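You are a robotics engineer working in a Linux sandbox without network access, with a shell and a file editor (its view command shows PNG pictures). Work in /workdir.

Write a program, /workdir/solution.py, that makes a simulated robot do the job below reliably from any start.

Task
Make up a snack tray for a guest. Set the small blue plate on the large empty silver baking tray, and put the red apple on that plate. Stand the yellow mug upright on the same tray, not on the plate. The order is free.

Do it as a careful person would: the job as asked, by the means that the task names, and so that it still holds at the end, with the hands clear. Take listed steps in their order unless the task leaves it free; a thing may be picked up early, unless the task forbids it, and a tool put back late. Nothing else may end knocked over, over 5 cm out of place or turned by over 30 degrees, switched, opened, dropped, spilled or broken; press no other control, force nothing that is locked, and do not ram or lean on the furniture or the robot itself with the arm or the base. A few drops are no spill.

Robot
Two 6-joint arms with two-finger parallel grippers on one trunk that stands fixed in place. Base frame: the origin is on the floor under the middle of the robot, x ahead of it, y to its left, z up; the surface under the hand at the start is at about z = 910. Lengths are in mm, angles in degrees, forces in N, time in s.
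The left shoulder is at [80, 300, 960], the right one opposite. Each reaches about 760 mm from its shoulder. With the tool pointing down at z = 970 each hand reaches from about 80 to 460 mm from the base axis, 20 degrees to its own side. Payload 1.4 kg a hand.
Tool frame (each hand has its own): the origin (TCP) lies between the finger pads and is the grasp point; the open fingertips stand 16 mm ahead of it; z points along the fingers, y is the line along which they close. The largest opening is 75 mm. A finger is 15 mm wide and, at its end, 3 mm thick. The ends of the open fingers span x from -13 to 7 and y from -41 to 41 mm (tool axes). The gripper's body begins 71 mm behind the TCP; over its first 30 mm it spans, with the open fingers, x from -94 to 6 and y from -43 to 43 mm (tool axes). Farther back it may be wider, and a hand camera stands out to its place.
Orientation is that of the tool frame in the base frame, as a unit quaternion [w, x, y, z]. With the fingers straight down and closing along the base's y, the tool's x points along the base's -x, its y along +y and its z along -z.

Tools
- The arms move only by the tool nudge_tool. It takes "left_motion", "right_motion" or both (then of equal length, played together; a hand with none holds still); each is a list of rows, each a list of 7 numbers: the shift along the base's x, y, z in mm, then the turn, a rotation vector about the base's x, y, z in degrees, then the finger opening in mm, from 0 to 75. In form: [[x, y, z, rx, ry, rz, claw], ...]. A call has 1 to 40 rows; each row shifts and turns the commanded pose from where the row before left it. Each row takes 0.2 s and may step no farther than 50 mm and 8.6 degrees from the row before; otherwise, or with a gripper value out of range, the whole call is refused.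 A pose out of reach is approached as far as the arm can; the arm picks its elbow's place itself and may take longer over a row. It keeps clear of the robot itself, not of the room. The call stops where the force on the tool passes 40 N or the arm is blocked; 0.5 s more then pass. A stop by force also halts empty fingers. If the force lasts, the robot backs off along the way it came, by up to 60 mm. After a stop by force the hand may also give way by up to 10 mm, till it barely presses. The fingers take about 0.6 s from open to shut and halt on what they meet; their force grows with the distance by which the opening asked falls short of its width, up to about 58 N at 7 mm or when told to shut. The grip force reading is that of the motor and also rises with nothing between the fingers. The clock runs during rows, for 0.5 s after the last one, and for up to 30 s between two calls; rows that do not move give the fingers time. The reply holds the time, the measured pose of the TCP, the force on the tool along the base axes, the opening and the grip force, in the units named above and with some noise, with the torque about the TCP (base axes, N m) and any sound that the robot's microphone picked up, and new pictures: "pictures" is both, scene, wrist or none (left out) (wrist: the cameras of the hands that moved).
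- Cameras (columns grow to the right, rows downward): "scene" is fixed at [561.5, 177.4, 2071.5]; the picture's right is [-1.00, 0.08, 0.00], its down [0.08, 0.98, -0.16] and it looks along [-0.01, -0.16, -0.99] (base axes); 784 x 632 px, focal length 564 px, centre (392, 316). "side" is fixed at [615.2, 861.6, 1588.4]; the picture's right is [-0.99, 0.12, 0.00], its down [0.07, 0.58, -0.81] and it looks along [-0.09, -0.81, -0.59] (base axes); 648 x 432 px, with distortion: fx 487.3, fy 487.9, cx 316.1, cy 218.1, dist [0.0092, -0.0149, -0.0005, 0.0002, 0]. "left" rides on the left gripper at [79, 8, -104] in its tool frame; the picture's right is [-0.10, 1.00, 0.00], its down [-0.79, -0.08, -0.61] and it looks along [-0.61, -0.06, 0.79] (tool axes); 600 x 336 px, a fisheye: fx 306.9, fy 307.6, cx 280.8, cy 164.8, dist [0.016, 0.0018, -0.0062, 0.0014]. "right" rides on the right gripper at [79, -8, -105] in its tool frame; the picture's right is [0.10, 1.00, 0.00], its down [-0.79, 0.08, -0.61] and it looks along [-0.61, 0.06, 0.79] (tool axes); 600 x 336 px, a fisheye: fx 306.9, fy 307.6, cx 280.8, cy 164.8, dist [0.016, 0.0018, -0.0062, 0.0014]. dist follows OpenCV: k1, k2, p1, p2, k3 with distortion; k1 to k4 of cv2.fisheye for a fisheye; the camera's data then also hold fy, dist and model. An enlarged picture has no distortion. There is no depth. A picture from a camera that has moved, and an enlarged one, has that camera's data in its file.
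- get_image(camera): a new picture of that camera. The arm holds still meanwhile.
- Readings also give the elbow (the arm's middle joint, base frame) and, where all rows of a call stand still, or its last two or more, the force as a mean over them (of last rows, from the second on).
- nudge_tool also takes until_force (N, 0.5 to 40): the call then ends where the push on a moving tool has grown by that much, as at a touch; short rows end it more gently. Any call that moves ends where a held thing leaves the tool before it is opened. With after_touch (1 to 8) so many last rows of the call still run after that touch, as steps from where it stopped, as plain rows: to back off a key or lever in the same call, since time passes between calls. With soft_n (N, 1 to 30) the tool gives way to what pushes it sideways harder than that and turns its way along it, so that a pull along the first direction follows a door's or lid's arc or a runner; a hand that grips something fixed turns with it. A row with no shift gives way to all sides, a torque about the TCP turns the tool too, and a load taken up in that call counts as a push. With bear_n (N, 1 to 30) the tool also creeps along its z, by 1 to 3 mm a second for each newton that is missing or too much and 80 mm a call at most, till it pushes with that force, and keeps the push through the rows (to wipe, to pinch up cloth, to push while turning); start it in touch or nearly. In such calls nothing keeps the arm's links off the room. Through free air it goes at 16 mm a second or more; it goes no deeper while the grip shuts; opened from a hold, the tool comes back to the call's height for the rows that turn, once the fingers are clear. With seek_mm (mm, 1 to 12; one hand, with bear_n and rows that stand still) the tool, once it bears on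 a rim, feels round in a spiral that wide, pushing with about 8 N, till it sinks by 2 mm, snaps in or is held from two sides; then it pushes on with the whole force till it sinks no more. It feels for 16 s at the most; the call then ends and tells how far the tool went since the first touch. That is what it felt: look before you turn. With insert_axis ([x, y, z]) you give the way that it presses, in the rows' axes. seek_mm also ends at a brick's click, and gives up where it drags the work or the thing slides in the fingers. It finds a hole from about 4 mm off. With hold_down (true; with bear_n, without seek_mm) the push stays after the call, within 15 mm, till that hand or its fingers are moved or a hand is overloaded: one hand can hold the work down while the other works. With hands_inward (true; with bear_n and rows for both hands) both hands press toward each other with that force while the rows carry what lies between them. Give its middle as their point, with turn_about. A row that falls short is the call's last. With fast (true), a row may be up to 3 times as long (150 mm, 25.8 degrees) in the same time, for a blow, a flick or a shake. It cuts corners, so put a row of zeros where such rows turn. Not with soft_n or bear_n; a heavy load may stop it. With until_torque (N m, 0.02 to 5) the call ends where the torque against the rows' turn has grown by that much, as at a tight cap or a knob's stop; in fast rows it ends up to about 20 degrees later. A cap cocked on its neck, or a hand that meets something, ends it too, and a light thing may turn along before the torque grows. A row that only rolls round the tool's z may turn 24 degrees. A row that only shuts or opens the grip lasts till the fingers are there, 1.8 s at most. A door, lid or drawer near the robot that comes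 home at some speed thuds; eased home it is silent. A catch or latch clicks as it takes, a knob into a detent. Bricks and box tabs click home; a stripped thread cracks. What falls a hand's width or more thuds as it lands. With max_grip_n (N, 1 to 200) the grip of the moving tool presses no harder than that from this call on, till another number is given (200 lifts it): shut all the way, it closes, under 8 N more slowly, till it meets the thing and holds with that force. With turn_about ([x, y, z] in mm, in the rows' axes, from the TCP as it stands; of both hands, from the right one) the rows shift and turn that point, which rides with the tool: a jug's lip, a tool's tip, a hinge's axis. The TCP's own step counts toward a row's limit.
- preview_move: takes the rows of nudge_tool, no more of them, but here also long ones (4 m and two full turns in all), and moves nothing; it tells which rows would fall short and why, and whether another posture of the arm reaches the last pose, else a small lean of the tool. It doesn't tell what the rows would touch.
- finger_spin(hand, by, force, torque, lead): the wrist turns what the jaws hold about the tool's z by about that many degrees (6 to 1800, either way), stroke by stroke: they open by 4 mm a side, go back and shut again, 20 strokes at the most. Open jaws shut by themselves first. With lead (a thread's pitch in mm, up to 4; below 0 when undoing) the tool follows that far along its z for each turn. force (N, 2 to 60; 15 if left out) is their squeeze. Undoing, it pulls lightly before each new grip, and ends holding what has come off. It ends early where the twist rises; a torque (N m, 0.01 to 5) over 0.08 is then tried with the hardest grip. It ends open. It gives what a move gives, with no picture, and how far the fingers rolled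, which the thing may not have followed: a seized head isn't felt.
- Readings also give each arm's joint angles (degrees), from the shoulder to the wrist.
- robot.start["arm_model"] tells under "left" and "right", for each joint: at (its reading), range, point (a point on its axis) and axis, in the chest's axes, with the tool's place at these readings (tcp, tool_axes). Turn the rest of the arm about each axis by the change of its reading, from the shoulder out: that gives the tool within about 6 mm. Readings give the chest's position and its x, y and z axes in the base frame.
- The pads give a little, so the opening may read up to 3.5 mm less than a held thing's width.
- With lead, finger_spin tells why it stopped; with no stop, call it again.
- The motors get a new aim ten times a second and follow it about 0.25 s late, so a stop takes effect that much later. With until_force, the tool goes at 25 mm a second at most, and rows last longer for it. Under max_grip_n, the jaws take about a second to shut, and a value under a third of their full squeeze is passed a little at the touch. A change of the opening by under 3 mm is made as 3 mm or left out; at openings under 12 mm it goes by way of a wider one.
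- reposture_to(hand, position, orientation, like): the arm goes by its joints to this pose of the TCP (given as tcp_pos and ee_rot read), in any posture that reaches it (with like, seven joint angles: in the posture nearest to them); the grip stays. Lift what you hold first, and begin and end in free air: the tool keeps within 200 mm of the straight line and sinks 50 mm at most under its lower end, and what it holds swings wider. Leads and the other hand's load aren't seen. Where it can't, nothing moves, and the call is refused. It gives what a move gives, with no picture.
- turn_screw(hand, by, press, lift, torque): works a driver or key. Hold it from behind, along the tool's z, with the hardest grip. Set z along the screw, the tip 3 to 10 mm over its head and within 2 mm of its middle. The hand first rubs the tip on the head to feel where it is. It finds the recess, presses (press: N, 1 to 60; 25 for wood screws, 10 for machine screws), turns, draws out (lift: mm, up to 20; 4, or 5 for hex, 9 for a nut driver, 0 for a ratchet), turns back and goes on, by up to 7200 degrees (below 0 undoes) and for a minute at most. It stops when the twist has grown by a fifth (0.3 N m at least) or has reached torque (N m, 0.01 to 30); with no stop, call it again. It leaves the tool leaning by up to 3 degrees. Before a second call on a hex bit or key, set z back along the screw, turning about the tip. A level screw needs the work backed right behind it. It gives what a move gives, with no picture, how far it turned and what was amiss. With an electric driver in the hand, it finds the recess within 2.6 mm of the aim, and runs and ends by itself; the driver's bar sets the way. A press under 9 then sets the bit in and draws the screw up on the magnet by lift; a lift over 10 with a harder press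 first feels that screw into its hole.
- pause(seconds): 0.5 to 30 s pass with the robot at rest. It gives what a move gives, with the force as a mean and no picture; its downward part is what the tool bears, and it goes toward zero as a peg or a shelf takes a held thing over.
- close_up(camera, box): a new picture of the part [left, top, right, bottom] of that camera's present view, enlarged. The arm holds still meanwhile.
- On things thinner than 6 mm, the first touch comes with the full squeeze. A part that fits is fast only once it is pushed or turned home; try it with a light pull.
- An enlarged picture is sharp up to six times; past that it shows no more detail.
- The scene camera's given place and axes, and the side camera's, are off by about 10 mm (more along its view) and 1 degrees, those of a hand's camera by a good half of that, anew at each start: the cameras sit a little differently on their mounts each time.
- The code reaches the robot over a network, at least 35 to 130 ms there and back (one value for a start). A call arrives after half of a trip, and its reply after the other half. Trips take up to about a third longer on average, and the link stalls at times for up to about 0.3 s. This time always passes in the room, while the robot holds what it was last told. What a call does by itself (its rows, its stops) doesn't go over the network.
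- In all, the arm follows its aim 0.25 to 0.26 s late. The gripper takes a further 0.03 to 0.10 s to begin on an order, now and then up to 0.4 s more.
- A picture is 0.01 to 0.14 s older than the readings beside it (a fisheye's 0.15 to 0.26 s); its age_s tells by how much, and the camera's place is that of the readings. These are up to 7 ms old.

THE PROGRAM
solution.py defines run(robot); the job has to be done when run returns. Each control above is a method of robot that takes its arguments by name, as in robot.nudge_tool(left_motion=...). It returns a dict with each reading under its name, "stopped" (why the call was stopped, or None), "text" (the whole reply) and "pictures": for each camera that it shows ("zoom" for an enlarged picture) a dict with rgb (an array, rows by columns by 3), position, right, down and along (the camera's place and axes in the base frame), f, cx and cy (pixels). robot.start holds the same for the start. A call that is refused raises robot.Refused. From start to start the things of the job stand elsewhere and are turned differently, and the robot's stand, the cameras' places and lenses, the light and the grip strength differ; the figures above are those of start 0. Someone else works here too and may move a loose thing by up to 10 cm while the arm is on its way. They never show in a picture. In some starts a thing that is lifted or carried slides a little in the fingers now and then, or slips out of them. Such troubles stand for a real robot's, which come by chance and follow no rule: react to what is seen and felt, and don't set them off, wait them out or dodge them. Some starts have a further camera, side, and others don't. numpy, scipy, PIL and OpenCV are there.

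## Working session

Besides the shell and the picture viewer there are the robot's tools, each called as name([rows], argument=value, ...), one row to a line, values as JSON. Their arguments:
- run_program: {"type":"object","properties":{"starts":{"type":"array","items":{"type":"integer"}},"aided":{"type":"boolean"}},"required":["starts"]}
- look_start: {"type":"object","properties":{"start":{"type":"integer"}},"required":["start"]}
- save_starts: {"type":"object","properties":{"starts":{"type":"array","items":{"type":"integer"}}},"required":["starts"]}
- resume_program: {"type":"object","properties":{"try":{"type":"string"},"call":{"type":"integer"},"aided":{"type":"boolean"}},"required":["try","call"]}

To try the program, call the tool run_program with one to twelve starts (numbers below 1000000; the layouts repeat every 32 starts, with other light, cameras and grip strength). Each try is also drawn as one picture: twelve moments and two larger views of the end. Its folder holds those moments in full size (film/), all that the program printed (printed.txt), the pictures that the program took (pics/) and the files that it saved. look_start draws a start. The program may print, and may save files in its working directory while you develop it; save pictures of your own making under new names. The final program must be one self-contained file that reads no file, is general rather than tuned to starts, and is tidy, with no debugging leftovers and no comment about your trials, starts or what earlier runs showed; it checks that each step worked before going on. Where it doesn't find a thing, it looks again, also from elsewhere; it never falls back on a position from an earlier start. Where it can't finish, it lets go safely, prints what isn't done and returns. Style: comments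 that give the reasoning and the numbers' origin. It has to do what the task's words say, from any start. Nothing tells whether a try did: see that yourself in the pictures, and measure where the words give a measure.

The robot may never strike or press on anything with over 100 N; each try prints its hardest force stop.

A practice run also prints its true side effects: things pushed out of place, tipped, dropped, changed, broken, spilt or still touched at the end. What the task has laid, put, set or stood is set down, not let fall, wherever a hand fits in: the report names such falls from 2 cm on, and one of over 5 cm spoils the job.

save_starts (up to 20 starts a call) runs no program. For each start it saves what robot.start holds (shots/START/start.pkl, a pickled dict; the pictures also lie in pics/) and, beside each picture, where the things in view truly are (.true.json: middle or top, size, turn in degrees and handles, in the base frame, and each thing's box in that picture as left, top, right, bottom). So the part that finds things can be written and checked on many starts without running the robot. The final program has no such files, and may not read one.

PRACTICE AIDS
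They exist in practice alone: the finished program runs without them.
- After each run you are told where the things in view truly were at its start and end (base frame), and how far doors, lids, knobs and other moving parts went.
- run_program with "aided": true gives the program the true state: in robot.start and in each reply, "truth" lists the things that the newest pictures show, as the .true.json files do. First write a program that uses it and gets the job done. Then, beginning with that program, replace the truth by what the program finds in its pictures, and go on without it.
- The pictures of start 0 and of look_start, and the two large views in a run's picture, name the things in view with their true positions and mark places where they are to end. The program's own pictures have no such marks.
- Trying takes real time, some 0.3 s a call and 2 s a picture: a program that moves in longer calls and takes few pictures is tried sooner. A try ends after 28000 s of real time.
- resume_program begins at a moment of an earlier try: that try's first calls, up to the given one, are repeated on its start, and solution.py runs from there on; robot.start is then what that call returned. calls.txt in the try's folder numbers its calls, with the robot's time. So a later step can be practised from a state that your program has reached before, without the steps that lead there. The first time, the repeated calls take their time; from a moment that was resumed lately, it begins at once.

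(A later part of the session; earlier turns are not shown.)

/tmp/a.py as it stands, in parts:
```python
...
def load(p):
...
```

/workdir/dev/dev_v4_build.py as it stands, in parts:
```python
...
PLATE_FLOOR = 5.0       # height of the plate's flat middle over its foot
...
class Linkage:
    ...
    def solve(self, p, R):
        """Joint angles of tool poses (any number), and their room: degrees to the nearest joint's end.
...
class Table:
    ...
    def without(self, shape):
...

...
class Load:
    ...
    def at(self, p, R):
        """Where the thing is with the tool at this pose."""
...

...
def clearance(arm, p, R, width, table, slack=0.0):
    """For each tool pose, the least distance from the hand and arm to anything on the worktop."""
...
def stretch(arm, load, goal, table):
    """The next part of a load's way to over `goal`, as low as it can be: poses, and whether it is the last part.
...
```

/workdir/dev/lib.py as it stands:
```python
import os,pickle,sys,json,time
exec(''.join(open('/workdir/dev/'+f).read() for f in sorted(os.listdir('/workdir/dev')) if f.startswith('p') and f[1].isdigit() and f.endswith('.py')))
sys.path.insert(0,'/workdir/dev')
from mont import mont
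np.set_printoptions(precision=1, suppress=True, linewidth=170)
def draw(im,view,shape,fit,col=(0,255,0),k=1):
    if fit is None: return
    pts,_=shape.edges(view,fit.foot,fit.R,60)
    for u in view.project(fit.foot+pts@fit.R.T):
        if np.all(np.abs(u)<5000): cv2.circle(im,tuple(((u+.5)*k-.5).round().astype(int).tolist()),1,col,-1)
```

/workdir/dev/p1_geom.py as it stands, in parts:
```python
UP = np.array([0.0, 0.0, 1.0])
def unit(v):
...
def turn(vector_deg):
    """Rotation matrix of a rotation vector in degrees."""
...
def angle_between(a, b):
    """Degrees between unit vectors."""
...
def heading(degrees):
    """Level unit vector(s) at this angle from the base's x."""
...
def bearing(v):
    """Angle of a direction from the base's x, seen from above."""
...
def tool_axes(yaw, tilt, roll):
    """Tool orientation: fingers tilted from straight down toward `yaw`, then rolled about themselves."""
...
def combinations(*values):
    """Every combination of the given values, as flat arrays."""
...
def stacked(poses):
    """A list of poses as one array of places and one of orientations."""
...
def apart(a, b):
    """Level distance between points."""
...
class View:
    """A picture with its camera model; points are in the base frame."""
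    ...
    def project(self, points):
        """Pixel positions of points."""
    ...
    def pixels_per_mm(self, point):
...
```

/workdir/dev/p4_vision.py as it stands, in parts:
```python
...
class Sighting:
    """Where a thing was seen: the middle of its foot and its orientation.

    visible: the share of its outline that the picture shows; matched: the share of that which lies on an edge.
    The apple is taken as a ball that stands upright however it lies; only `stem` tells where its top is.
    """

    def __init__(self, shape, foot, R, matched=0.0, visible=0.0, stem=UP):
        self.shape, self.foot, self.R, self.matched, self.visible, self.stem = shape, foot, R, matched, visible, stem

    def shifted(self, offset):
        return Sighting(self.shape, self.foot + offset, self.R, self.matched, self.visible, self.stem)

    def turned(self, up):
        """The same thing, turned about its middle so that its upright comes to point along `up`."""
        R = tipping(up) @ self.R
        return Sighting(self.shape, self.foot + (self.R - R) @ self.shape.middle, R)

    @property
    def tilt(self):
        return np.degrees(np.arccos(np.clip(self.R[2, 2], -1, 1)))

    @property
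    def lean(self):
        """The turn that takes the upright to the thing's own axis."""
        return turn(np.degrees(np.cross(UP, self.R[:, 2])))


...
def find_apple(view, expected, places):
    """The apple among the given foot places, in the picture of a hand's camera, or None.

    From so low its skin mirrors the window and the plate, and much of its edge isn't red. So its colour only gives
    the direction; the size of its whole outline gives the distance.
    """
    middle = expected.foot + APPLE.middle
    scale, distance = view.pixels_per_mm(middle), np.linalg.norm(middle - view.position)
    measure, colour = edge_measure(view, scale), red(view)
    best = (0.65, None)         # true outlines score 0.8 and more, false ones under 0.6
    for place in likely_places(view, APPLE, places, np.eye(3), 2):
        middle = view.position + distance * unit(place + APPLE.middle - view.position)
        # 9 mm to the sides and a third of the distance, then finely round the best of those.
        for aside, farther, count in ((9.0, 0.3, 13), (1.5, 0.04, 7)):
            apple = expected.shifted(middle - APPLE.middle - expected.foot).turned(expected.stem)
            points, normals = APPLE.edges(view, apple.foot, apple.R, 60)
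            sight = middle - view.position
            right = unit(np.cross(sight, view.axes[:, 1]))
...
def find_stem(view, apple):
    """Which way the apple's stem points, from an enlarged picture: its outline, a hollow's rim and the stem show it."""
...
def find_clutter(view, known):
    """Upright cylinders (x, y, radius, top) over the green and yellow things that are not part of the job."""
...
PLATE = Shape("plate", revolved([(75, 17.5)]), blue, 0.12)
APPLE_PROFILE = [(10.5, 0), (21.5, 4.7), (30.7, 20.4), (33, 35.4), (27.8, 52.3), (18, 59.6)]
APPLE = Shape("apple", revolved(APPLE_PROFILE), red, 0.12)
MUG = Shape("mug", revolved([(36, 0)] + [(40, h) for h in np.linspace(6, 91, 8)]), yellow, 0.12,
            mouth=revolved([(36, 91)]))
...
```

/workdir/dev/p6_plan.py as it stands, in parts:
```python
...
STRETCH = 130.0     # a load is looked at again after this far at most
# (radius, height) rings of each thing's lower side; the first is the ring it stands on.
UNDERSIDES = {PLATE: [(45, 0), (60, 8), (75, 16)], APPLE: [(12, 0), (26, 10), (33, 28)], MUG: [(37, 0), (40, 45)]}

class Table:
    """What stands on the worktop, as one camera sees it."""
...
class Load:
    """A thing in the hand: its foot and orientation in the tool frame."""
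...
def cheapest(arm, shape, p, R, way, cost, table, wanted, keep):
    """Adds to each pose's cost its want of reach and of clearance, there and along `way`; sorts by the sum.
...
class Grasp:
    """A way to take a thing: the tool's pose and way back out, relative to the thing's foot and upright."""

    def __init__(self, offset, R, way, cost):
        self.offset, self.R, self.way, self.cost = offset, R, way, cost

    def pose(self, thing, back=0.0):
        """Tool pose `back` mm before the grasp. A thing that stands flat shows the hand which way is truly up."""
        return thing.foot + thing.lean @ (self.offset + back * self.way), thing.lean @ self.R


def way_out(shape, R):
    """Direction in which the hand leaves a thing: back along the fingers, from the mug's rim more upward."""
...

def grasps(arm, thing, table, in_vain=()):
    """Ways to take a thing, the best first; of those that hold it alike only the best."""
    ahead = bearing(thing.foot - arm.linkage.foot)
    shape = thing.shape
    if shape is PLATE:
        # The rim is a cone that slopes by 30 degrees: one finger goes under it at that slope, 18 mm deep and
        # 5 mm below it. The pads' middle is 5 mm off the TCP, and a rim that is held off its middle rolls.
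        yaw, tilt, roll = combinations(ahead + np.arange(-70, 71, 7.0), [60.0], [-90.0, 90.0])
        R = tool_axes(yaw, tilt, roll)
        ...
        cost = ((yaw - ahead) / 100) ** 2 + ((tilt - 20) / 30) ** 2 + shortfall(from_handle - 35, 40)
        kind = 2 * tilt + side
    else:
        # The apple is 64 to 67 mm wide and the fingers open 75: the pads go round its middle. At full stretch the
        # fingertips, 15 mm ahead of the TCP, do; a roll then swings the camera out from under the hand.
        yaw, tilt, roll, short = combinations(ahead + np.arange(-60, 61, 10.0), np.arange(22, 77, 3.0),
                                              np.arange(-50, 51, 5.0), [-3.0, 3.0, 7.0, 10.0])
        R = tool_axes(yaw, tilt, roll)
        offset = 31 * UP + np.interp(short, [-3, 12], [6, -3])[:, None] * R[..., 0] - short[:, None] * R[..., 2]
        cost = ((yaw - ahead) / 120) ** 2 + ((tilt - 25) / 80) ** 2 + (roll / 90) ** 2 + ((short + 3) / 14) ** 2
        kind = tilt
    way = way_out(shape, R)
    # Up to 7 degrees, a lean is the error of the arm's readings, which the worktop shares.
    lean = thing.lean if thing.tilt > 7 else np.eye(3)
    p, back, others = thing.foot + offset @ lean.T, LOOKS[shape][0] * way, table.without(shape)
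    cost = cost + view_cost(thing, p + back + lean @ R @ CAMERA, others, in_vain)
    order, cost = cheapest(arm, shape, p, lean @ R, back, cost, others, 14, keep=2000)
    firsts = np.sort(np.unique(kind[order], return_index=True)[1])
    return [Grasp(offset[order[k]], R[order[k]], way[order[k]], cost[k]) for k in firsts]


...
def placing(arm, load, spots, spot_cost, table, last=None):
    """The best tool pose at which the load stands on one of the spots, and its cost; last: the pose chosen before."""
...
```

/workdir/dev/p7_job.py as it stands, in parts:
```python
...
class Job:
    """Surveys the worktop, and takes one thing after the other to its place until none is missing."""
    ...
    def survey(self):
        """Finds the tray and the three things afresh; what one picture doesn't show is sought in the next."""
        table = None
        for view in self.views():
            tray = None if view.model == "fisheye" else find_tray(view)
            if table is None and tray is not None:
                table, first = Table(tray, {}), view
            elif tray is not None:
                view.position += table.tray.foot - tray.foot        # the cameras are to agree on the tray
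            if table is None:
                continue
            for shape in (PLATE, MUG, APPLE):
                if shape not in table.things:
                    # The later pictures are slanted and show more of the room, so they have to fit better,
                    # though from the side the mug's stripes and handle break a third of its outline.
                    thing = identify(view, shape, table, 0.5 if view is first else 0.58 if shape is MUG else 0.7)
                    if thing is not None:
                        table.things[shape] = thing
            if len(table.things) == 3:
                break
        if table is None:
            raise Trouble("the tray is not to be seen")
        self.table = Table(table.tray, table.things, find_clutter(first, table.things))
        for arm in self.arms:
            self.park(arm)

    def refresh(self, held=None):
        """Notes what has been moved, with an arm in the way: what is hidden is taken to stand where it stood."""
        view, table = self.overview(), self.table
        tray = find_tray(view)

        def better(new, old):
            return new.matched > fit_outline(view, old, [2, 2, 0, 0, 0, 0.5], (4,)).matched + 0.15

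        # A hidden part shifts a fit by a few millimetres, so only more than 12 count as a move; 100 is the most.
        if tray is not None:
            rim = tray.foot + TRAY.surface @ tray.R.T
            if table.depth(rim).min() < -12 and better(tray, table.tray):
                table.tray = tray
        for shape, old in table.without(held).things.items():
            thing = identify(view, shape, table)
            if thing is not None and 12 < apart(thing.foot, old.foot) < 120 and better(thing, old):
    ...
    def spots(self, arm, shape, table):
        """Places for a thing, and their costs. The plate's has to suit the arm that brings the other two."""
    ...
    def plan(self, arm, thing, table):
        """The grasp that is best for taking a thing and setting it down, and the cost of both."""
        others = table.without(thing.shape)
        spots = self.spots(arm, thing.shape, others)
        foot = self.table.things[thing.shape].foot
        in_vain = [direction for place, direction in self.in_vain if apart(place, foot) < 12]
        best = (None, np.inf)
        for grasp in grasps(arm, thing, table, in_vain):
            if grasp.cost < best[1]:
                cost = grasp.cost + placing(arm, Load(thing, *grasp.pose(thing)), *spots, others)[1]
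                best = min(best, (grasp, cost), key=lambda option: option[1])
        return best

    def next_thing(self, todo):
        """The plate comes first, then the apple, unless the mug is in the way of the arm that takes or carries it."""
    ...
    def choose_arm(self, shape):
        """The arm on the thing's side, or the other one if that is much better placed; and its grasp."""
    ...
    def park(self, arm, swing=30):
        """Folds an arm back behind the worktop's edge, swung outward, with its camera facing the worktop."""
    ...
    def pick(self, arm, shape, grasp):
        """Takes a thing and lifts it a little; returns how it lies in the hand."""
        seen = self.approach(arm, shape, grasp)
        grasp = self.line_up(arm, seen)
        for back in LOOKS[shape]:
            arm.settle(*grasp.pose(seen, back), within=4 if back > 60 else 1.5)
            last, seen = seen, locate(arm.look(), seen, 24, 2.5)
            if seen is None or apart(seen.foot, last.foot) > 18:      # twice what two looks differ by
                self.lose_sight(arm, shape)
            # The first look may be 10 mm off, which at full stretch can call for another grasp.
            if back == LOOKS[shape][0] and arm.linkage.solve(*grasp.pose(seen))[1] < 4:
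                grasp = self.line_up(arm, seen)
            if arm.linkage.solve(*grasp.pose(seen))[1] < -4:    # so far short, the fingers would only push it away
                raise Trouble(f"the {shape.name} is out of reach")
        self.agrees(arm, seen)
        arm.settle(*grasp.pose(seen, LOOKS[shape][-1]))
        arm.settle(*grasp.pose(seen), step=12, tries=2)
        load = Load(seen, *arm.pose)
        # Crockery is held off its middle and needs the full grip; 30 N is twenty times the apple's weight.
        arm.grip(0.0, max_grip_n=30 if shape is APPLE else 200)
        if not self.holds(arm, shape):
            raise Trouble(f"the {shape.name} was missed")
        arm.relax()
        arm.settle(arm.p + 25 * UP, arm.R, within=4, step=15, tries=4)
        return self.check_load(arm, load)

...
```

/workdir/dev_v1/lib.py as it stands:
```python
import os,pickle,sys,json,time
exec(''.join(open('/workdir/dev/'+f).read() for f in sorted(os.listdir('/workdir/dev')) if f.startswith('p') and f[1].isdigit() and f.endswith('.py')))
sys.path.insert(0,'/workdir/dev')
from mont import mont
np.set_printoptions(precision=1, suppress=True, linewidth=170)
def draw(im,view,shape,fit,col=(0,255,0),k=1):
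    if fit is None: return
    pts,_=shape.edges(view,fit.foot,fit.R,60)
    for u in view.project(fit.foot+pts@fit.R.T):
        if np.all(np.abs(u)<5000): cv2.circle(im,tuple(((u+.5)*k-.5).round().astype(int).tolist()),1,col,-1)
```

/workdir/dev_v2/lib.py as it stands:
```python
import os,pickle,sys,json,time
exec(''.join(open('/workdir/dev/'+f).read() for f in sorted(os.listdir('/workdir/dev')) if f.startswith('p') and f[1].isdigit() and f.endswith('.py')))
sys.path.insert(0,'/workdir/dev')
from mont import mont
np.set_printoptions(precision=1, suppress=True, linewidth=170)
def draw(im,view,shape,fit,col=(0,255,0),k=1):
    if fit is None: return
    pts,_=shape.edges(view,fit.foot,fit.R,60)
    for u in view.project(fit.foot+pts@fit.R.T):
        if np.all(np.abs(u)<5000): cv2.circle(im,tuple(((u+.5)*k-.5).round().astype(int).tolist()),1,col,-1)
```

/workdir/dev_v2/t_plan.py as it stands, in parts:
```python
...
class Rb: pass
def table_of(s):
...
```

View /workdir/view/a.png

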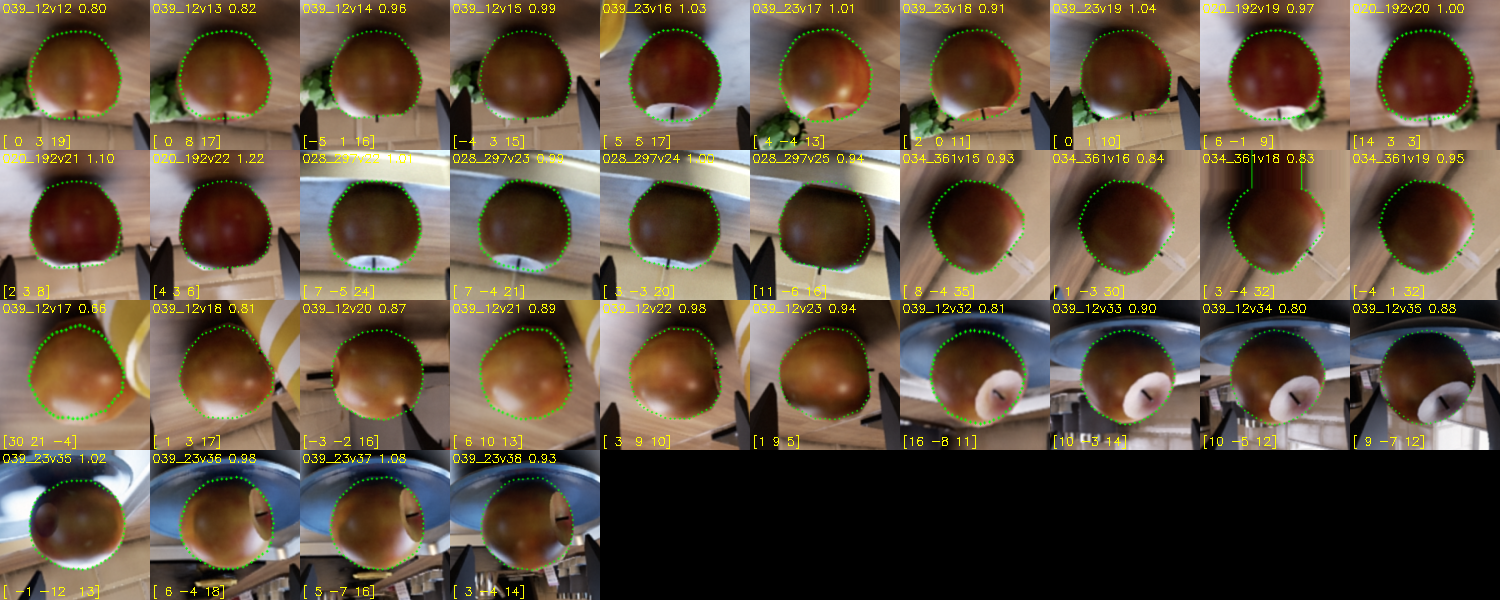

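```bash
cd /workdir && grep -n "^APPLE = " -A2 dev/final_v4.py; cat dev/t_scene.py; python3 dev/t_scene.py scene 2>&1 | tail -20
```

```text
648:APPLE = Shape("apple", revolved([(19, 0), (29.3, 17), (32.7, 34), (28.5, 51), (19, 59.5)]), red, 0.12, glare=52)
649-MUG = Shape("mug", revolved([(36, 0)] + [(40, h) for h in np.linspace(6, 91, 8)]), yellow, 0.12,
650-            mouth=revolved([(36, 91)]))
exec(open('dev/lib.py').read())
ims=[];lab=[]
for s in sorted(int(x) for x in os.listdir('shots')):
    if not os.path.exists(f'shots/{s}/start.pkl'): continue
    d=pickle.load(open(f'shots/{s}/start.pkl','rb'))
    cam=sys.argv[1]
    th={t['name']:t for t in json.load(open(f'shots/{s}/pics/000_{cam}.true.json'))['things']}
    v=View(d['pictures'][cam]); t0=time.time()
    im=v.rgb[...,::-1].copy(); o=f'{s}'
    f=find_tray(v); draw(im,v,TRAY,f); t1=time.time()
    e0=f.foot[:2]-th['baking tray']['centre'][:2]
    o+=f" tray {e0} z{f.foot[2]-910:.0f} {wrap(2*(bearing(f.R[:,0])-th['baking tray']['yaw']))/2:.1f} m{f.matched:.2f} s{f.score:.2f}"
    for sh,n,z in ((PLATE,'small plate',924),(APPLE,'eating apple',910),(MUG,'mug',910)):
        f=find(v,sh,grid(*AREA,z),[10,10,0,0,0,0],least=0.2); draw(im,v,sh,f)
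        if f is None or n not in th: o+=f' | {sh.name} None'; continue
        c=np.array(th[n]['centre'][:2])
        if n=='mug': c=c-18*heading(th[n]['yaw'])[:2]
        o+=f' | {sh.name} {f.foot[:2]-c-e0} m{f.matched:.2f}'
    print(o,f'{t1-t0:.1f} {time.time()-t1:.1f}')
    cv2.imwrite(f'view/sc_{s}.png',im)
Traceback (most recent call last):
  File "/workdir/dev/t_scene.py", line 12, in <module>
    o+=f" tray {e0} z{f.foot[2]-910:.0f} {wrap(2*(bearing(f.R[:,0])-th['baking tray']['yaw']))/2:.1f} m{f.matched:.2f} s{f.score:.2f}"
                                                                                                                         ^^^^^^^
AttributeError: 'Sighting' object has no attribute 'score'
```

```bash
cd /workdir && sed -i 's/ s{f.score:.2f}//' dev/t_scene.py && sed -i 's/best = (0.65, None)         # true outlines score 0.8 and more, false ones under 0.6/best = (0.7, None)          # true outlines score 0.8 and more, false ones under 0.7/' dev/p4_vision.py && python3 dev/t_scene.py scene 2>&1 | sed 's/.*| apple/apple/; s/| mug.*//' | paste - - - - ; python3 dev/t_scene.py side 2>&1 | sed 's/.*| apple/apple/; s/| mug.*//' | paste - - - -
```

```text
apple [ 1.8 -2. ] m1.00 	apple [3.3 2.5] m1.00 	apple [ 1.1 -0. ] m0.90 	apple [5.9 3.3] m1.00 
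apple [-0.  -1.4] m1.00 	apple [2.4 0.3] m1.00 	apple [5.4 2.5] m1.00 	apple [-1.4 -0.2] m1.00 
apple [-4.   4.5] m1.00 	apple [-1.9  2.1] m1.00 	apple [ 0.9 -3.1] m1.00 	apple [-3.4  0.3] m1.00 
apple [ 0.4 -0.6] m0.92 	apple [-8.6 -2. ] m1.00 	apple [ 0.6 -1.9] m1.00 	apple [ 5.6 -1.4] m1.00 
apple [-2.3  0.9] m1.00 	apple [2.3 2.7] m1.00 	apple [-7.4 -1.3] m1.00 	apple [-0.7  1. ] m1.00 
apple [-3.1 -1.6] m0.86 	apple [-4.1 -1.5] m0.92 	apple [ 0.3 -0.9] m1.00 	apple [-9.6  0.7] m1.00 
apple [-1.6  1.7] m1.00 	apple [ 2.6 -2.8] m1.00 	apple [-1.7 -5.1] m0.96 	apple [0.9 5.7] m0.82 
apple [-6.1  0.7] m1.00 	apple [-2.3 -1.8] m0.96 	apple [12.   7.6] m1.00 	apple [-8.6 -4.3] m1.00 
apple [-0.5  2.4] m1.00 	apple [-2.7 -3.2] m1.00 	apple [-0.5 -1.2] m1.00 	apple [7.8 6.2] m1.00 
apple [-1.3  3.9] m1.00 	apple [-3.6  0.5] m1.00 	apple [-1.4 -1.1] m0.91 	
apple [ 3.9 -5.9] m1.00 	apple [1.2 4. ] m1.00 	apple [-0.   0.9] m0.90 	apple [1.  4.9] m1.00 
apple [-1.2  7. ] m1.00 	apple [ 2.6 -3.8] m1.00 	apple [-3.1 -0.8] m0.90 	apple [-0.2  0. ] m0.99 
apple [-0.9  3. ] m0.93 	apple [-0.3  0.2] m1.00 	apple [-3.8 -0.9] m1.00 	apple [-0.9  2.5] m0.86 
apple [0.6 4.4] m0.90 	apple [3.1 3.7] m1.00 	apple [-0.6  1.6] m0.93 	apple [-6.6 -5.7] m1.00 
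apple [-2.  -1.2] m1.00 	apple [-3.5  1.9] m1.00 	apple [-1.1 -2.7] m0.88 	apple [-0.6 12.6] m0.97 
apple [-2.6  1.3] m1.00 	Traceback (most recent call last):	  File "/workdir/dev/t_scene.py", line 11, in <module>	    e0=f.foot[:2]-th['baking tray']['centre'][:2]
       ^^^^^^	AttributeError: 'NoneType' object has no attribute 'foot'		
```

```bash
cd /workdir && python3 - <<'EOF'
def sub(path,old,new):
    s=open(path).read(); assert s.count(old)==1,(path,old,s.count(old)); open(path,'w').write(s.replace(old,new))
P='dev/p6_plan.py'
sub(P,'''# (radius, height) rings of each thing's lower side; the first is the ring it stands on.
UNDERSIDES = {PLATE: [(45, 0), (60, 8), (75, 16)], APPLE: [(12, 0), (26, 10), (33, 28)], MUG: [(37, 0), (40, 45)]}''',
'''# (radius, height) rings of what may come to be each thing's lower side; the first is the ring it stands on.
UNDERSIDES = {PLATE: [(45, 0), (60, 8), (75, 16)], APPLE: APPLE_PROFILE, MUG: [(37, 0), (40, 45)]}''')
sub(P,'''    """A way to take a thing: the tool's pose and way back out, relative to the thing's foot and upright."""

    def __init__(self, offset, R, way, cost):
        self.offset, self.R, self.way, self.cost = offset, R, way, cost
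''','''    """A way to take a thing: the tool's pose and way back out, relative to the thing's foot and upright.

    up: the direction in the thing that is to point upward when it is set down.
    """

    def __init__(self, offset, R, way, up, cost):
        self.offset, self.R, self.way, self.up, self.cost = offset, R, way, up, cost
''')
sub(P,'''def grasps(arm, thing, table, in_vain=()):''','''def righting(arm, stem, R, table):
    """For each tool orientation R at an apple that lies on its side: the direction to set upright, and the cost.

    The hand may come to the plate at another tilt and roll than it left with, and so turns the apple. With its
    stem within 25 degrees of upright the apple rocks onto its foot; else a further attempt has less to do.
    """
    middle = table.things[PLATE].foot + PLATE_FLOOR * UP + APPLE.middle
    swing, tilt, roll = combinations(np.arange(-60, 61, 20.0), np.arange(10, 71, 6.0), np.arange(-70, 71, 10.0))
    puts = tool_axes(bearing(middle - arm.linkage.foot) + swing, tilt, roll)
    order, cost = cheapest(arm, APPLE, middle + puts @ [6, 0, 3], puts, 50 * way_out(APPLE, puts),
                           (swing / 110) ** 2, table, 14, keep=len(puts))
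    ups, firsts = np.unique(puts[order, 2].round(3), axis=0, return_index=True)       # in the tool frame
    left = np.degrees(np.arccos(np.clip(stem @ R @ ups.T, -1, 1)))
    cost = cost[firsts] + np.minimum(left / 20, 1) ** 2 + left / 60
    return np.einsum("nij,nj->ni", R, unit(ups)[cost.argmin(1)]), cost.min(1)


def grasps(arm, thing, table, in_vain=()):''')
sub(P,'''    order, cost = cheapest(arm, shape, p, lean @ R, back, cost, others, 14, keep=2000)
    firsts = np.sort(np.unique(kind[order], return_index=True)[1])
    return [Grasp(offset[order[k]], R[order[k]], way[order[k]], cost[k]) for k in firsts]
''','''    up, turning = np.tile(UP, (len(R), 1)), 0
    if thing.lies and PLATE in others.things:
        up, turning = righting(arm, thing.stem, R, others)
    order, cost = cheapest(arm, shape, p, lean @ R, back, cost + turning, others, 14, keep=2000)
    firsts = np.sort(np.unique(kind[order], return_index=True)[1])
    return [Grasp(offset[n], R[n], way[n], up[n], cost[k]) for k, n in zip(firsts, order[firsts])]
''')
sub(P,"offset = 31 * UP + np.interp","offset = 32 * UP + np.interp")
sub('dev/p4_vision.py','''    @property
    def tilt(self):
        return np.degrees(np.arccos(np.clip(self.R[2, 2], -1, 1)))
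''','''    @property
    def lies(self):
        """Whether it is an apple on its side or top; the first rest beside its foot is at 51 degrees."""
        return angle_between(UP, self.stem) > 25

    @property
    def tilt(self):
        return angle_between(UP, self.R[:, 2])
''')
J='dev/p7_job.py'
sub(J,"Load(thing, *grasp.pose(thing)), *spots, others)[1]","load, *spots, others)[1]")
sub(J,"""                cost = grasp.cost + placing(arm, load,""","""                load = Load(thing.turned(grasp.up), *grasp.pose(thing))
                cost = grasp.cost + placing(arm, load,""")
sub(J,"load = Load(seen, *arm.pose)\n        # Crockery","load = Load(seen.turned(grasp.up), *arm.pose)\n        # Crockery")
sub(J,'''        self.table = Table(table.tray, table.things, find_clutter(first, table.things))
        for arm in self.arms:
            self.park(arm)
''','''        self.table = Table(table.tray, table.things, find_clutter(first, table.things))
        for arm in self.arms:
            self.park(arm)
        if APPLE in table.things:
            table.things[APPLE].stem = self.stem(table.things[APPLE])

    def stem(self, apple):
        """Which way the apple's stem points. The scene camera shows it 35 pixels wide, so the picture is enlarged."""
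        view, middle = View(self.robot.start["pictures"]["scene"]), apple.foot + APPLE.middle
        view.position[2] += self.rises.get("scene", 0.0)
        centre, half = view.project(middle), 55 * view.pixels_per_mm(middle)
        box = np.concatenate([centre - half, centre + half]).astype(int).tolist()
        try:
            zoom = View(self.robot.close_up(camera="scene", box=box)["pictures"]["zoom"])
        except self.robot.Refused:      # the apple is at the picture's edge
            return UP
        zoom.position = view.position
        return find_stem(zoom, apple)
''')
sub(J,'''                table.things[shape] = thing
        return view
''','''                table.things[shape], thing.stem = thing, old.stem
        return view
''')
EOF
cat dev/t_carry.py; cat dev/t_plan.py | head -50; python3 -c "
import pickle
d=pickle.load(open('/workdir/shots/0/start.pkl','rb')); print(d['arm_model']['left']['range'])"
```

```text
exec(open('dev/t_plan.py').read().split('def one(')[0])
def one(a):
    s,top,rad=a
    rb=Rb(); rb.start=pickle.load(open(f'shots/{s}/start.pkl','rb')); job=Job(rb); job.table=table=table_of(s)
    table.clutter[-1,3]=top; table.clutter[-1,2]=rad; b=table.clutter[-1]
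    job.next_thing([PLATE,APPLE,MUG]); shape=PLATE
    arm,g=job.choose_arm(shape); th=table.things[shape]; others=table.without(shape)
    p,R=g.pose(th); load=Load(th,p,R)
    goal,c=placing(arm,load,*job.spots(arm,shape,others),others)
    arm.p,arm.R=p+25*UP,R; arm.width=4; hs=[]; side=[]
    for k in range(12):
        path,last=stretch(arm,load,goal,others); arm.p,arm.R=path[-1]; hs.append(int(load.at(*arm.pose).foot[2]-910))
        side.append(int(min(apart(load.at(*x).foot,b[:3]) for x in path)-75-33))
        if last: break
    return f'{s} c{g.cost:.1f}/{c:.1f} '+' '.join(f'{h}({x if x<40 else ""})' for h,x in zip(hs,side))
if __name__=='__main__':
    import multiprocessing as mp
    with mp.Pool(2) as P:
        jobs=[(s,t,r) for s in range(32) for t,r in eval(sys.argv[1])]
        n=len(eval(sys.argv[1])); out=list(P.imap(one,jobs))
        for k in range(0,len(out),n): print(' || '.join(o.ljust(48) for o in out[k:k+n]))
exec(open('dev/lib.py').read())
class Rb: pass
def table_of(s):
    th={t['name']:t for t in json.load(open(f'shots/{s}/pics/000_scene.true.json'))['things']}
    def S(shape,n,z):
        t=th[n]; c=np.array([*t['centre'][:2],z])
        if shape is MUG: c=c-18*heading(t['yaw'])
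        return Sighting(shape,c,turn([0,0,t['yaw']]))
    g=th['granite worktop saver']['centre']; lx,ly=g[0]+198,g[1]+770
    cl=[(lx+d,ly,22,956) for d in (-30,-10,10,30)]+[(g[0]+85,g[1]+135,33,942)]
    return Table(S(TRAY,'baking tray',910),{PLATE:S(PLATE,'small plate',924),MUG:S(MUG,'mug',910),APPLE:S(APPLE,'eating apple',910)},cl)
tl=lambda R: np.degrees(np.arccos(-R[2,2])).round()
def one(s,force=None):
    rb=Rb(); rb.start=pickle.load(open(f'shots/{s}/start.pkl','rb')); job=Job(rb); job.table=table=table_of(s); t0=time.time()
    todo=[PLATE,APPLE,MUG]; o=f'{s}'
    while todo:
        shape=job.next_thing(todo)
        if force is not None:
            job.mug_first=force and APPLE in todo and MUG in todo; shape=PLATE if PLATE in todo else MUG if job.mug_first else todo[0]
        todo.remove(shape); arm,g=job.choose_arm(shape); th=table.things[shape]; others=table.without(shape)
        p,R=g.pose(th); load=Load(th,p,R); sl=12*(shape is PLATE)
        gap=clearance(arm,p[None],R[None],OPENINGS[shape],others,sl)[0]; room=arm.linkage.solve(p,R)[1]
        goal,c=placing(arm,load,*job.spots(arm,shape,others),others); p2,R2=goal
        gap2=clearance(arm,p2[None],R2[None],OPENINGS[shape],others,sl)[0]; room2=arm.linkage.solve(p2,R2)[1]
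        arm.p,arm.R=p+25*UP,R; arm.width={PLATE:4,MUG:6,APPLE:64}[shape]; hs=[]
        for k in range(10):
            path,last=stretch(arm,load,goal,others); arm.p,arm.R=path[-1]; hs.append(int(load.at(*arm.pose).foot[2]-910))
            if last: break
        new=load.at(p2,R2); table.things[shape]=Sighting(shape,new.foot,turn([0,0,bearing(new.R[:,0])]))
        o+=f' | {arm.side[0]}{shape.name[0].upper()} c{g.cost:.1f} t{tl(R):.0f} g{gap:.0f} r{room:.0f} h{max(hs)}/{len(hs)} c{c:.1f} t{tl(R2):.0f} g{gap2:.0f} r{room2:.0f} d{table.depth(new.foot)-shape.radius:.0f}'
    return o+f" sep{apart(table.things[MUG].foot,table.things[PLATE].foot)-115:.0f} {time.time()-t0:.0f}s"
if __name__=='__main__':
    import multiprocessing as mp
    with mp.Pool(2) as P:
        for o in P.imap(one,list(map(int,sys.argv[1:]))): print(o,flush=True)
[[-148.0, 173.0], [-88.0, 118.0], [0.0, 0.0], [2.0, 175.0], [-88.0, 88.0], [2.0, 178.0], [-118.0, 118.0]]
```

```bash
cd /workdir && cat > dev/t_right.py <<'EOF'
exec(open('dev/t_plan.py').read().split('def one(')[0])
def put(job,shape,o=None):
    table=job.table; arm,g=job.choose_arm(shape); th=table.things[shape]; others=table.without(shape)
    p,R=g.pose(th); load=Load(th.turned(g.up),p,R)
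    goal,c=placing(arm,load,*job.spots(arm,shape,others),others); p2,R2=goal
    new=load.at(p2,R2); table.things[shape]=Sighting(shape,new.foot,turn([0,0,bearing(new.R[:,0])]))
    if shape is not APPLE: return
    gap=min(clearance(arm,np.array([p,p2]),np.array([R,R2]),75,others)); room=min(arm.linkage.solve(*x)[1] for x in ((p,R),goal))
    arm.p,arm.R=p+25*UP,R; arm.width=64; full=[]
    for k in range(10):
        path,last=stretch(arm,load,goal,others); arm.p,arm.R=path[-1]; full+=path
        if last: break
    ps,Rs=stacked(full); q,rm=arm.linkage.solve(ps,Rs); h=(ps+Rs@(load.foot+load.axes@APPLE.middle))[:,2].max()-940
    stem=R2@R.T@th.stem; left=angle_between(UP,stem)
    rest=[0,51,87,125,180][np.searchsorted([24,69,106,152],left)]
    table.things[APPLE]=Sighting(APPLE,table.things[PLATE].foot+5*UP,np.eye(3),stem=turn(rest*heading(bearing(stem)+90))@UP)
    return dict(gap=gap,room=room,h=h,way=rm.min(),jump=np.abs(np.diff(q,axis=0)).max(),left=left,arm=arm.side[0])
def one(a):
    s,tilt,where,seed=a; rng=np.random.default_rng(seed)
    rb=Rb(); rb.start=pickle.load(open(f'shots/{s}/start.pkl','rb')); job=Job(rb); job.table=table=table_of(s)
    job.next_thing([PLATE,APPLE,MUG]); put(job,PLATE)
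    if job.next_thing([APPLE,MUG]) is MUG: put(job,MUG)
    mf=job.mug_first; job.mug_first=False
    if where: table.things[APPLE]=Sighting(APPLE,table.things[PLATE].foot+5*UP+rng.uniform(0,25)*heading(rng.uniform(0,360)),np.eye(3))
    table.things[APPLE].stem=turn(tilt*heading(rng.uniform(0,360)))@UP; steps=[]; t0=time.time()
    while table.things[APPLE].lies and len(steps)<4: steps.append(put(job,APPLE))
    return a,mf,steps,table.things[APPLE].lies,(time.time()-t0)/len(steps)
if __name__=='__main__':
    import multiprocessing as mp
    jobs=[(s,[51,87,125,180,87,51][(s+w*3)%6],w,s*2+w) for s in range(32) for w in (0,1)]
    with mp.Pool(2) as P: out=P.map(one,jobs)
    for a,mf,steps,lies,t in sorted(out,key=lambda o:o[0][1:3]):
        odd=lies or any(x['gap']<8 or x['room']<3 or x['h']>48 or x['way']<-1 or x['jump']>20 for x in steps)
        if odd or 'all' in sys.argv: print(a[:3],'M'*mf,'LIES'*int(lies),' | '.join(x['arm']+' '+' '.join(f'{k[0]}{v:.0f}' for k,v in x.items() if k!='arm') for x in steps))
    for tilt in (51,87,125,180): print(tilt,np.bincount([len(o[2])+o[3] for o in out if o[0][1]==tilt],minlength=6)[1:],'last left',np.sort([o[2][-1]['left'] for o in out if o[0][1]==tilt]).round())
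    print('time',np.mean([o[4] for o in out]))
EOF
time python3 dev/t_right.py
```

```text
(0, 51, 0) M LIES l g11 r22 h42 w16 j4 l53 | l g12 r22 h30 w18 j8 l49 | l g13 r11 h29 w7 j5 l43 | l g13 r11 h29 w7 j5 l43
(5, 51, 0) M LIES l g11 r35 h41 w29 j2 l49 | l g13 r36 h29 w31 j5 l43 | l g13 r15 h33 w9 j6 l46 | l g13 r15 h33 w9 j6 l43
(6, 51, 0)  LIES l g15 r16 h41 w9 j4 l50 | l g15 r14 h33 w9 j12 l39 | l g15 r14 h33 w9 j12 l39 | l g16 r14 h33 w8 j12 l39
(11, 51, 0)  LIES l g13 r17 h41 w9 j3 l42 | l g13 r13 h29 w9 j5 l41 | l g13 r13 h29 w9 j5 l41 | l g13 r13 h29 w9 j5 l42
(12, 51, 0) M LIES l g15 r12 h45 w5 j3 l41 | l g15 r12 h29 w8 j5 l53 | l g15 r12 h29 w8 j5 l54 | l g15 r12 h29 w8 j5 l54
(17, 51, 0)  LIES l g13 r15 h45 w7 j5 l42 | l g13 r12 h33 w7 j8 l34 | l g13 r12 h33 w7 j9 l32 | l g13 r12 h33 w7 j9 l32
(18, 51, 0) M LIES l g11 r13 h45 w8 j4 l48 | l g15 r14 h29 w10 j9 l44 | l g15 r14 h29 w10 j9 l44 | l g15 r14 h29 w10 j9 l44
(23, 51, 0) M LIES l g10 r14 h45 w6 j5 l38 | l g11 r28 h30 w23 j9 l38 | l g11 r28 h30 w23 j9 l37 | l g12 r13 h30 w8 j13 l29
(24, 51, 0)  LIES l g11 r11 h45 w4 j4 l45 | l g11 r14 h29 w10 j8 l45 | l g11 r14 h29 w10 j8 l45 | l g11 r14 h29 w10 j8 l45
(29, 51, 0)  LIES l g13 r16 h45 w6 j4 l32 | l g15 r14 h29 w10 j12 l41 | l g15 r14 h29 w10 j12 l41 | l g15 r14 h29 w10 j12 l41
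(30, 51, 0) M LIES l g13 r15 h47 w6 j3 l40 | l g11 r14 h31 w10 j9 l48 | l g11 r14 h31 w10 j9 l48 | l g11 r14 h31 w10 j9 l48
(2, 51, 1) M LIES l g13 r14 h29 w10 j8 l46 | l g13 r14 h33 w9 j8 l46 | l g13 r14 h33 w9 j8 l45 | l g13 r14 h33 w9 j8 l43
(3, 51, 1) M LIES l g10 r29 h30 w24 j8 l40 | l g11 r52 h29 w48 j0 l51 | l g11 r52 h29 w48 j0 l51 | l g11 r52 h29 w48 j0 l51
(8, 51, 1) M LIES l g12 r17 h32 w13 j6 l43 | l g13 r17 h32 w13 j9 l33 | l g14 r17 h32 w13 j9 l33 | l g14 r17 h32 w13 j9 l34
(9, 51, 1)  LIES l g15 r17 h33 w11 j12 l29 | l g15 r21 h33 w16 j10 l29 | l g16 r27 h33 w22 j11 l33 | l g17 r27 h33 w22 j11 l33
(14, 51, 1) M LIES l g10 r11 h29 w7 j4 l42 | l g10 r11 h29 w7 j4 l42 | l g10 r11 h29 w7 j4 l42 | l g10 r11 h29 w7 j4 l42
(15, 51, 1) M  r g7 r16 h97 w2 j6 l18
(20, 51, 1)  LIES l g13 r15 h29 w11 j8 l51 | l g11 r14 h29 w10 j7 l45 | l g11 r15 h29 w11 j8 l45 | l g11 r15 h29 w11 j8 l45
(21, 51, 1)  LIES l g14 r17 h35 w11 j9 l30 | l g14 r17 h35 w11 j10 l27 | l g14 r17 h35 w11 j12 l27 | l g14 r17 h35 w11 j12 l26
(26, 51, 1) M LIES l g13 r15 h29 w11 j5 l42 | l g15 r15 h29 w10 j6 l44 | l g15 r15 h29 w10 j6 l44 | l g15 r15 h29 w10 j6 l45
(27, 51, 1) M LIES r g13 r16 h33 w10 j6 l49 | r g13 r14 h33 w8 j6 l40 | r g17 r17 h29 w13 j6 l42 | r g13 r12 h33 w7 j7 l38
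(1, 87, 0) M LIES l g11 r17 h47 w12 j4 l78 | l g15 r13 h35 w8 j13 l69 | l g17 r13 h35 w7 j13 l33 | l g17 r13 h35 w7 j13 l33
(4, 87, 0) M LIES l g15 r28 h45 w22 j2 l90 | l g15 r17 h29 w13 j8 l80 | l g15 r17 h29 w13 j8 l80 | l g15 r17 h29 w13 j8 l80
(7, 87, 0) M LIES l g12 r12 h45 w3 j5 l65 | l g11 r27 h30 w22 j6 l42 | l g11 r27 h30 w22 j6 l42 | l g11 r12 h30 w7 j15 l31
(10, 87, 0) M LIES l g15 r16 h45 w7 j7 l72 | l g14 r31 h33 w25 j11 l63 | l g14 r31 h33 w25 j11 l27 | l g14 r31 h33 w25 j11 l27
(13, 87, 0) M LIES l g13 r15 h45 w10 j5 l73 | l g14 r15 h29 w11 j6 l77 | l g11 r16 h30 w11 j7 l84 | l g11 r16 h30 w11 j7 l84
(16, 87, 0)  LIES l g11 r10 h45 w3 j3 l85 | r g13 r12 h33 w7 j12 l73 | r g13 r12 h33 w7 j12 l73 | r g13 r12 h33 w7 j12 l73
(19, 87, 0) M LIES l g11 r10 h45 w3 j4 l66 | l g12 r9 h29 w6 j0 l51 | l g12 r9 h29 w6 j0 l51 | l g12 r9 h29 w6 j0 l51
(22, 87, 0)  LIES l g13 r13 h47 w5 j4 l71 | r g13 r15 h35 w10 j8 l78 | r g13 r15 h35 w10 j8 l76 | r g13 r15 h35 w10 j9 l76
(25, 87, 0) M LIES l g11 r12 h41 w6 j4 l84 | l g15 r12 h29 w8 j4 l83 | l g15 r12 h29 w8 j4 l82 | l g13 r12 h29 w8 j5 l79
(28, 87, 0) M LIES l g11 r14 h45 w7 j5 l84 | l g12 r14 h29 w10 j5 l79 | l g12 r14 h29 w10 j5 l78 | l g12 r14 h29 w10 j6 l78
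(31, 87, 0) M LIES l g12 r14 h45 w7 j3 l82 | l g12 r14 h29 w10 j5 l79 | l g12 r14 h29 w10 j5 l79 | l g12 r14 h29 w10 j5 l79
(1, 87, 1) M LIES l g11 r15 h35 w10 j7 l81 | l g13 r17 h35 w12 j8 l77 | l g13 r13 h35 w8 j11 l73 | l g13 r13 h35 w8 j11 l70
(4, 87, 1) M LIES l g15 r17 h30 w13 j5 l75 | l g12 r17 h30 w13 j11 l75 | l g12 r17 h30 w13 j11 l74 | l g12 r17 h30 w13 j11 l74
(7, 87, 1) M LIES l g13 r13 h33 w8 j12 l76 | l g13 r12 h33 w7 j13 l74 | l g13 r12 h33 w7 j13 l74 | l g13 r12 h33 w7 j13 l73
(13, 87, 1) M LIES l g15 r15 h33 w9 j6 l75 | l g13 r15 h33 w10 j6 l75 | l g13 r15 h33 w10 j6 l75 | l g13 r15 h33 w10 j6 l76
(16, 87, 1)  LIES r g12 r27 h29 w23 j6 l83 | r g13 r16 h33 w11 j6 l80 | r g13 r19 h33 w13 j7 l78 | r g13 r12 h33 w7 j10 l75
(19, 87, 1) M LIES l g12 r9 h29 w6 j5 l89 | l g12 r9 h29 w6 j0 l87 | l g12 r9 h29 w6 j0 l87 | l g12 r9 h29 w6 j0 l87
(22, 87, 1)  LIES r g14 r21 h32 w17 j11 l74 | r g14 r21 h32 w17 j9 l74 | r g14 r33 h32 w29 j6 l80 | r g14 r33 h32 w29 j6 l80
(25, 87, 1) M LIES l g13 r12 h29 w8 j2 l86 | l g15 r11 h29 w7 j5 l85 | l g15 r11 h29 w7 j5 l86 | l g15 r11 h29 w7 j5 l87
(28, 87, 1) M LIES l g12 r14 h29 w10 j6 l83 | l g13 r14 h29 w10 j6 l80 | l g13 r14 h29 w10 j6 l80 | l g13 r14 h29 w10 j6 l81
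(31, 87, 1) M LIES l g12 r13 h29 w10 j2 l90 | l g12 r14 h29 w10 j5 l87 | l g12 r14 h29 w10 j5 l88 | l g12 r14 h29 w10 j5 l89
(2, 125, 0) M LIES l g12 r16 h45 w11 j3 l116 | l g13 r14 h33 w9 j8 l117 | l g13 r14 h33 w9 j8 l115 | l g13 r14 h33 w9 j8 l114
(8, 125, 0) M LIES l g13 r13 h43 w5 j6 l118 | l g13 r18 h35 w12 j6 l113 | l g13 r18 h35 w12 j6 l111 | l g15 r17 h35 w12 j6 l113
(14, 125, 0) M LIES l g11 r11 h45 w5 j4 l116 | l g11 r11 h33 w7 j7 l103 | l g11 r11 h33 w7 j7 l79 | l g10 r11 h29 w7 j4 l91
(20, 125, 0)  LIES l g11 r29 h42 w22 j3 l128 | l g12 r28 h30 w25 j5 l122 | l g11 r27 h29 w23 j5 l122 | l g13 r15 h29 w11 j6 l123
(26, 125, 0) M LIES l g12 r17 h41 w10 j3 l115 | l g13 r15 h29 w10 j6 l120 | l g13 r15 h29 w10 j6 l117 | l g13 r15 h29 w11 j5 l116
(5, 125, 1) M LIES l g13 r24 h30 w19 j7 l112 | l g15 r24 h30 w19 j8 l113 | l g15 r24 h30 w19 j8 l113 | l g15 r24 h30 w19 j8 l113
(11, 125, 1)  LIES l g14 r15 h29 w11 j5 l121 | l g11 r13 h29 w9 j6 l119 | l g11 r13 h29 w9 j6 l119 | l g11 r13 h29 w9 j6 l119
(17, 125, 1)  LIES l g13 r14 h33 w9 j6 l110 | l g13 r12 h33 w7 j9 l106 | l g15 r19 h33 w13 j8 l110 | l g17 r18 h33 w13 j10 l110
(23, 125, 1) M LIES l g13 r16 h33 w11 j9 l116 | l g13 r13 h33 w8 j11 l110 | l g13 r13 h33 w8 j11 l106 | l g13 r13 h33 w8 j13 l106
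(29, 125, 1)  LIES l g13 r15 h29 w11 j9 l118 | l g11 r15 h29 w11 j12 l116 | l g11 r15 h29 w11 j12 l116 | l g11 r15 h29 w11 j12 l116
(3, 180, 0) M LIES l g11 r14 h45 w9 j5 l171 | l g13 r14 h33 w9 j10 l161 | l g13 r14 h33 w9 j13 l161 | l g13 r14 h33 w9 j13 l161
(9, 180, 0)  LIES l g5 r7 h45 w1 j5 l130 | l g15 r14 h30 w10 j11 l99 | l g15 r14 h30 w10 j13 l60 | l g11 r17 h30 w12 j12 l28
(15, 180, 0) M LIES l g12 r18 h47 w12 j3 l155 | r g14 r17 h35 w12 j12 l161 | r g14 r17 h35 w12 j12 l161 | r g14 r17 h35 w12 j12 l161
(21, 180, 0)   l g7 r16 h47 w7 j3 l147 | l g14 r16 h33 w11 j12 l96 | l g14 r16 h33 w11 j12 l57 | l g10 r15 h34 w10 j11 l13
(27, 180, 0) M LIES l g10 r13 h45 w6 j3 l174 | r g10 r12 h30 w8 j8 l174 | r g10 r12 h30 w8 j8 l174 | r g10 r12 h30 w8 j8 l174
(0, 180, 1) M LIES l g12 r11 h29 w7 j4 l170 | l g12 r22 h30 w18 j8 l177 | l g12 r22 h30 w18 j8 l177 | l g12 r22 h30 w18 j8 l177
(6, 180, 1)  LIES r g10 r15 h33 w10 j6 l167 | l g15 r14 h33 w9 j12 l167 | l g15 r14 h33 w9 j12 l167 | l g15 r14 h33 w9 j12 l167
(12, 180, 1) M LIES l g13 r12 h29 w8 j9 l168 | l g12 r12 h29 w8 j7 l170 | l g12 r12 h29 w8 j7 l170 | l g12 r12 h29 w8 j7 l170
(18, 180, 1) M LIES l g11 r15 h33 w10 j5 l168 | l g10 r15 h29 w11 j8 l174 | l g10 r15 h29 w11 j8 l174 | l g10 r15 h29 w11 j8 l174
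(24, 180, 1)  LIES l g10 r12 h29 w8 j6 l174 | l g11 r14 h29 w10 j8 l174 | l g11 r14 h29 w10 j8 l174 | l g11 r14 h29 w10 j8 l174
(30, 180, 1) M LIES l g10 r18 h31 w13 j4 l169 | l g11 r20 h31 w16 j7 l171 | l g11 r20 h31 w16 j7 l171 | l g11 r20 h31 w16 j7 l171
51 [ 1  0  0  0 20] last left [18. 26. 29. 32. 33. 34. 38. 39. 41. 42. 42. 43. 43. 43. 44. 45. 45. 45. 48. 51. 54.]
87 [ 0  1  0  0 21] last left [21. 27. 31. 33. 51. 70. 73. 73. 74. 75. 76. 76. 78. 79. 79. 80. 80. 81. 84. 87. 87. 89.]
125 [ 0  0  0  0 10] last left [ 91. 106. 110. 113. 113. 114. 116. 116. 119. 123.]
180 [ 0  0  0  1 10] last left [ 13.  28. 161. 161. 167. 170. 171. 174. 174. 174. 177.]
time 1.688484433107078
real	4m43.064s
user	9m2.808s
sys	0m6.380s
```

```bash
cd /workdir && cat > /tmp/r1.py <<'EOF'
exec(open('dev/t_right.py').read().split('def one(')[0].replace("split('","split('def one(')[0])\n#"+"'",1) if 0 else open('dev/t_right.py').read().split('\ndef one(a)')[0])
for s in (6,20,4,26,9):
    rb=Rb(); rb.start=pickle.load(open(f'shots/{s}/start.pkl','rb')); job=Job(rb); job.table=table=table_of(s)
    job.next_thing([PLATE,APPLE,MUG]); put(job,PLATE)
    if job.next_thing([APPLE,MUG]) is MUG: put(job,MUG)
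    others=table.without(APPLE); middle=table.things[PLATE].foot+5*UP+APPLE.middle
    print(s,'mug first',job.mug_first,[round(apart(middle,a.linkage.foot)) for a in job.arms])
    arm=job.arms[0]
    for tilt in range(16,77,10):
        row=''
        for roll in range(-110,111,20):
            sw=np.arange(-60,61,15.); R=tool_axes(bearing(middle-arm.linkage.foot)+sw,tilt+0*sw,roll+0*sw); p=middle+R@[6,0,3]
            ok=(arm.linkage.solve(p,R)[1]>8)&(clearance(arm,p,R,75,others)>10)&(clearance(arm,p-50*R[...,2],R,75,others)>10)
            row+=''.join('#' if o else '.' for o in ok)+' '
        print(tilt,row)
EOF
python3 /tmp/r1.py
```

```text
6 mug first False [587, 610]
16 ......... ......... ......... ......... ......... ......... ......... ......... ......... ......... ......... ......... 
26 ......... ......... ......... ......... ......... ......... ......... ......... ......... ......... ......... ......... 
36 ......... ......... ......... ......... ......... ......... ......... ......... ......... ......... ......... ......... 
46 ......... ......... ......... ......... ......... ......... ......... ......... ......... ......... ......... ......... 
56 ......... ......... ......... ......... ......... ......... ......... ......... ......... ......... ......... ......... 
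66 ......... ......... ......... ......... ......... ......... ......... ......... ......... ......... ......... ......... 
76 ......... ......... ......... ......... ......... ......... ......... ......... ......... ......... ......... ......... 
20 mug first False [612, 716]
16 ......... ......... ......... ......... ......... ......... ......... ......... ......... ......... ......... ......... 
26 ......... ......... ......... ......... ......... ......... ......... ......... ......... ......... ......... ......... 
36 ......... ......... ......... ......... ......... ......... ......... ......... ......... ......... ......... ......... 
46 ......... ......... ......... ......... ......... ......... ......... ......... ......... ......... ......... ......... 
56 ......... ......... ......... ......... ......... ......... ......... ......... ......... ......... ......... ......... 
66 ......... ......... ......... ......... ......... ......... ......... ......... ......... ......... ......... ......... 
76 ......... ......... ......... ......... ......... ......... ......... ......... ......... ......... ......... ......... 
4 mug first True [579, 656]
16 ......... ......... ......... ......... ......... ......... ......... ......... ......... ......... ......... ......... 
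26 ......... ......... ......... ......... ......... ......... ......... ......... ......... ......... ......... ......... 
36 ......... ......... ......... ......... ......... ......... ......... ......... ......... ......... ......... ......... 
46 ......... ......... ......... ......... ......... ......... ......... ......... ......... ......... ......... ......... 
56 ......... ......... ......... ......... ......... ......... ......... ......... ......... ......... ......... ......... 
66 ......... ......... ......... ......... ......... ......... ......... ......... ......... ......... ......... ......... 
76 ......... ......... ......... ......... ......... ......... ......... ......... ......... ......... ......... ......... 
26 mug first True [585, 712]
16 ......... ......... ......... ......... ......... ......... ......... ......... ......... ......... ......... ......... 
26 ......... ......... ......... ......... ......... ......... ......... ......... ......... ......... ......... ......... 
36 ......... ......... ......... ......... ......... ......... ......... ......... ......... ......... ......... ......... 
46 ......... ......... ......... ......... ......... ......... ......... ......... ......... ......... ......... ......... 
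56 ......... ......... ......... ......... ......... ......... ......... ......... ......... ......... ......... ......... 
66 ......... ......... ......... ......... ......... ......... ......... ......... ......... ......... ......... ......... 
76 ......... ......... ......... ......... ......... ......... ......... ......... ......... ......... ......... ......... 
9 mug first False [498, 676]
16 ......... ......... ......... ......... ......... ......... ......... ......... ......... ......... ......... ......... 
26 ......... ......... ......... ......... ......... ......... ......... ......... ......... ......... ......... ......... 
36 ......... ......... ......... ......... ......... ......... ......... ......... ......... ......... ......... ......... 
46 ......... ......... ......... ......... ......... ......... ......... ......... ......... ......... ......... ......... 
56 ......... ......... ......... ......... ......... ......... ......... ......... ......... ......... ......... ......... 
66 ......... ......... ......... ......... ......... ......... ......... ......... ......... ......... ......... ......... 
76 ......... ......... ......... ......... ......... ......... ......... ......... ......... ......... ......... ......... 
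```

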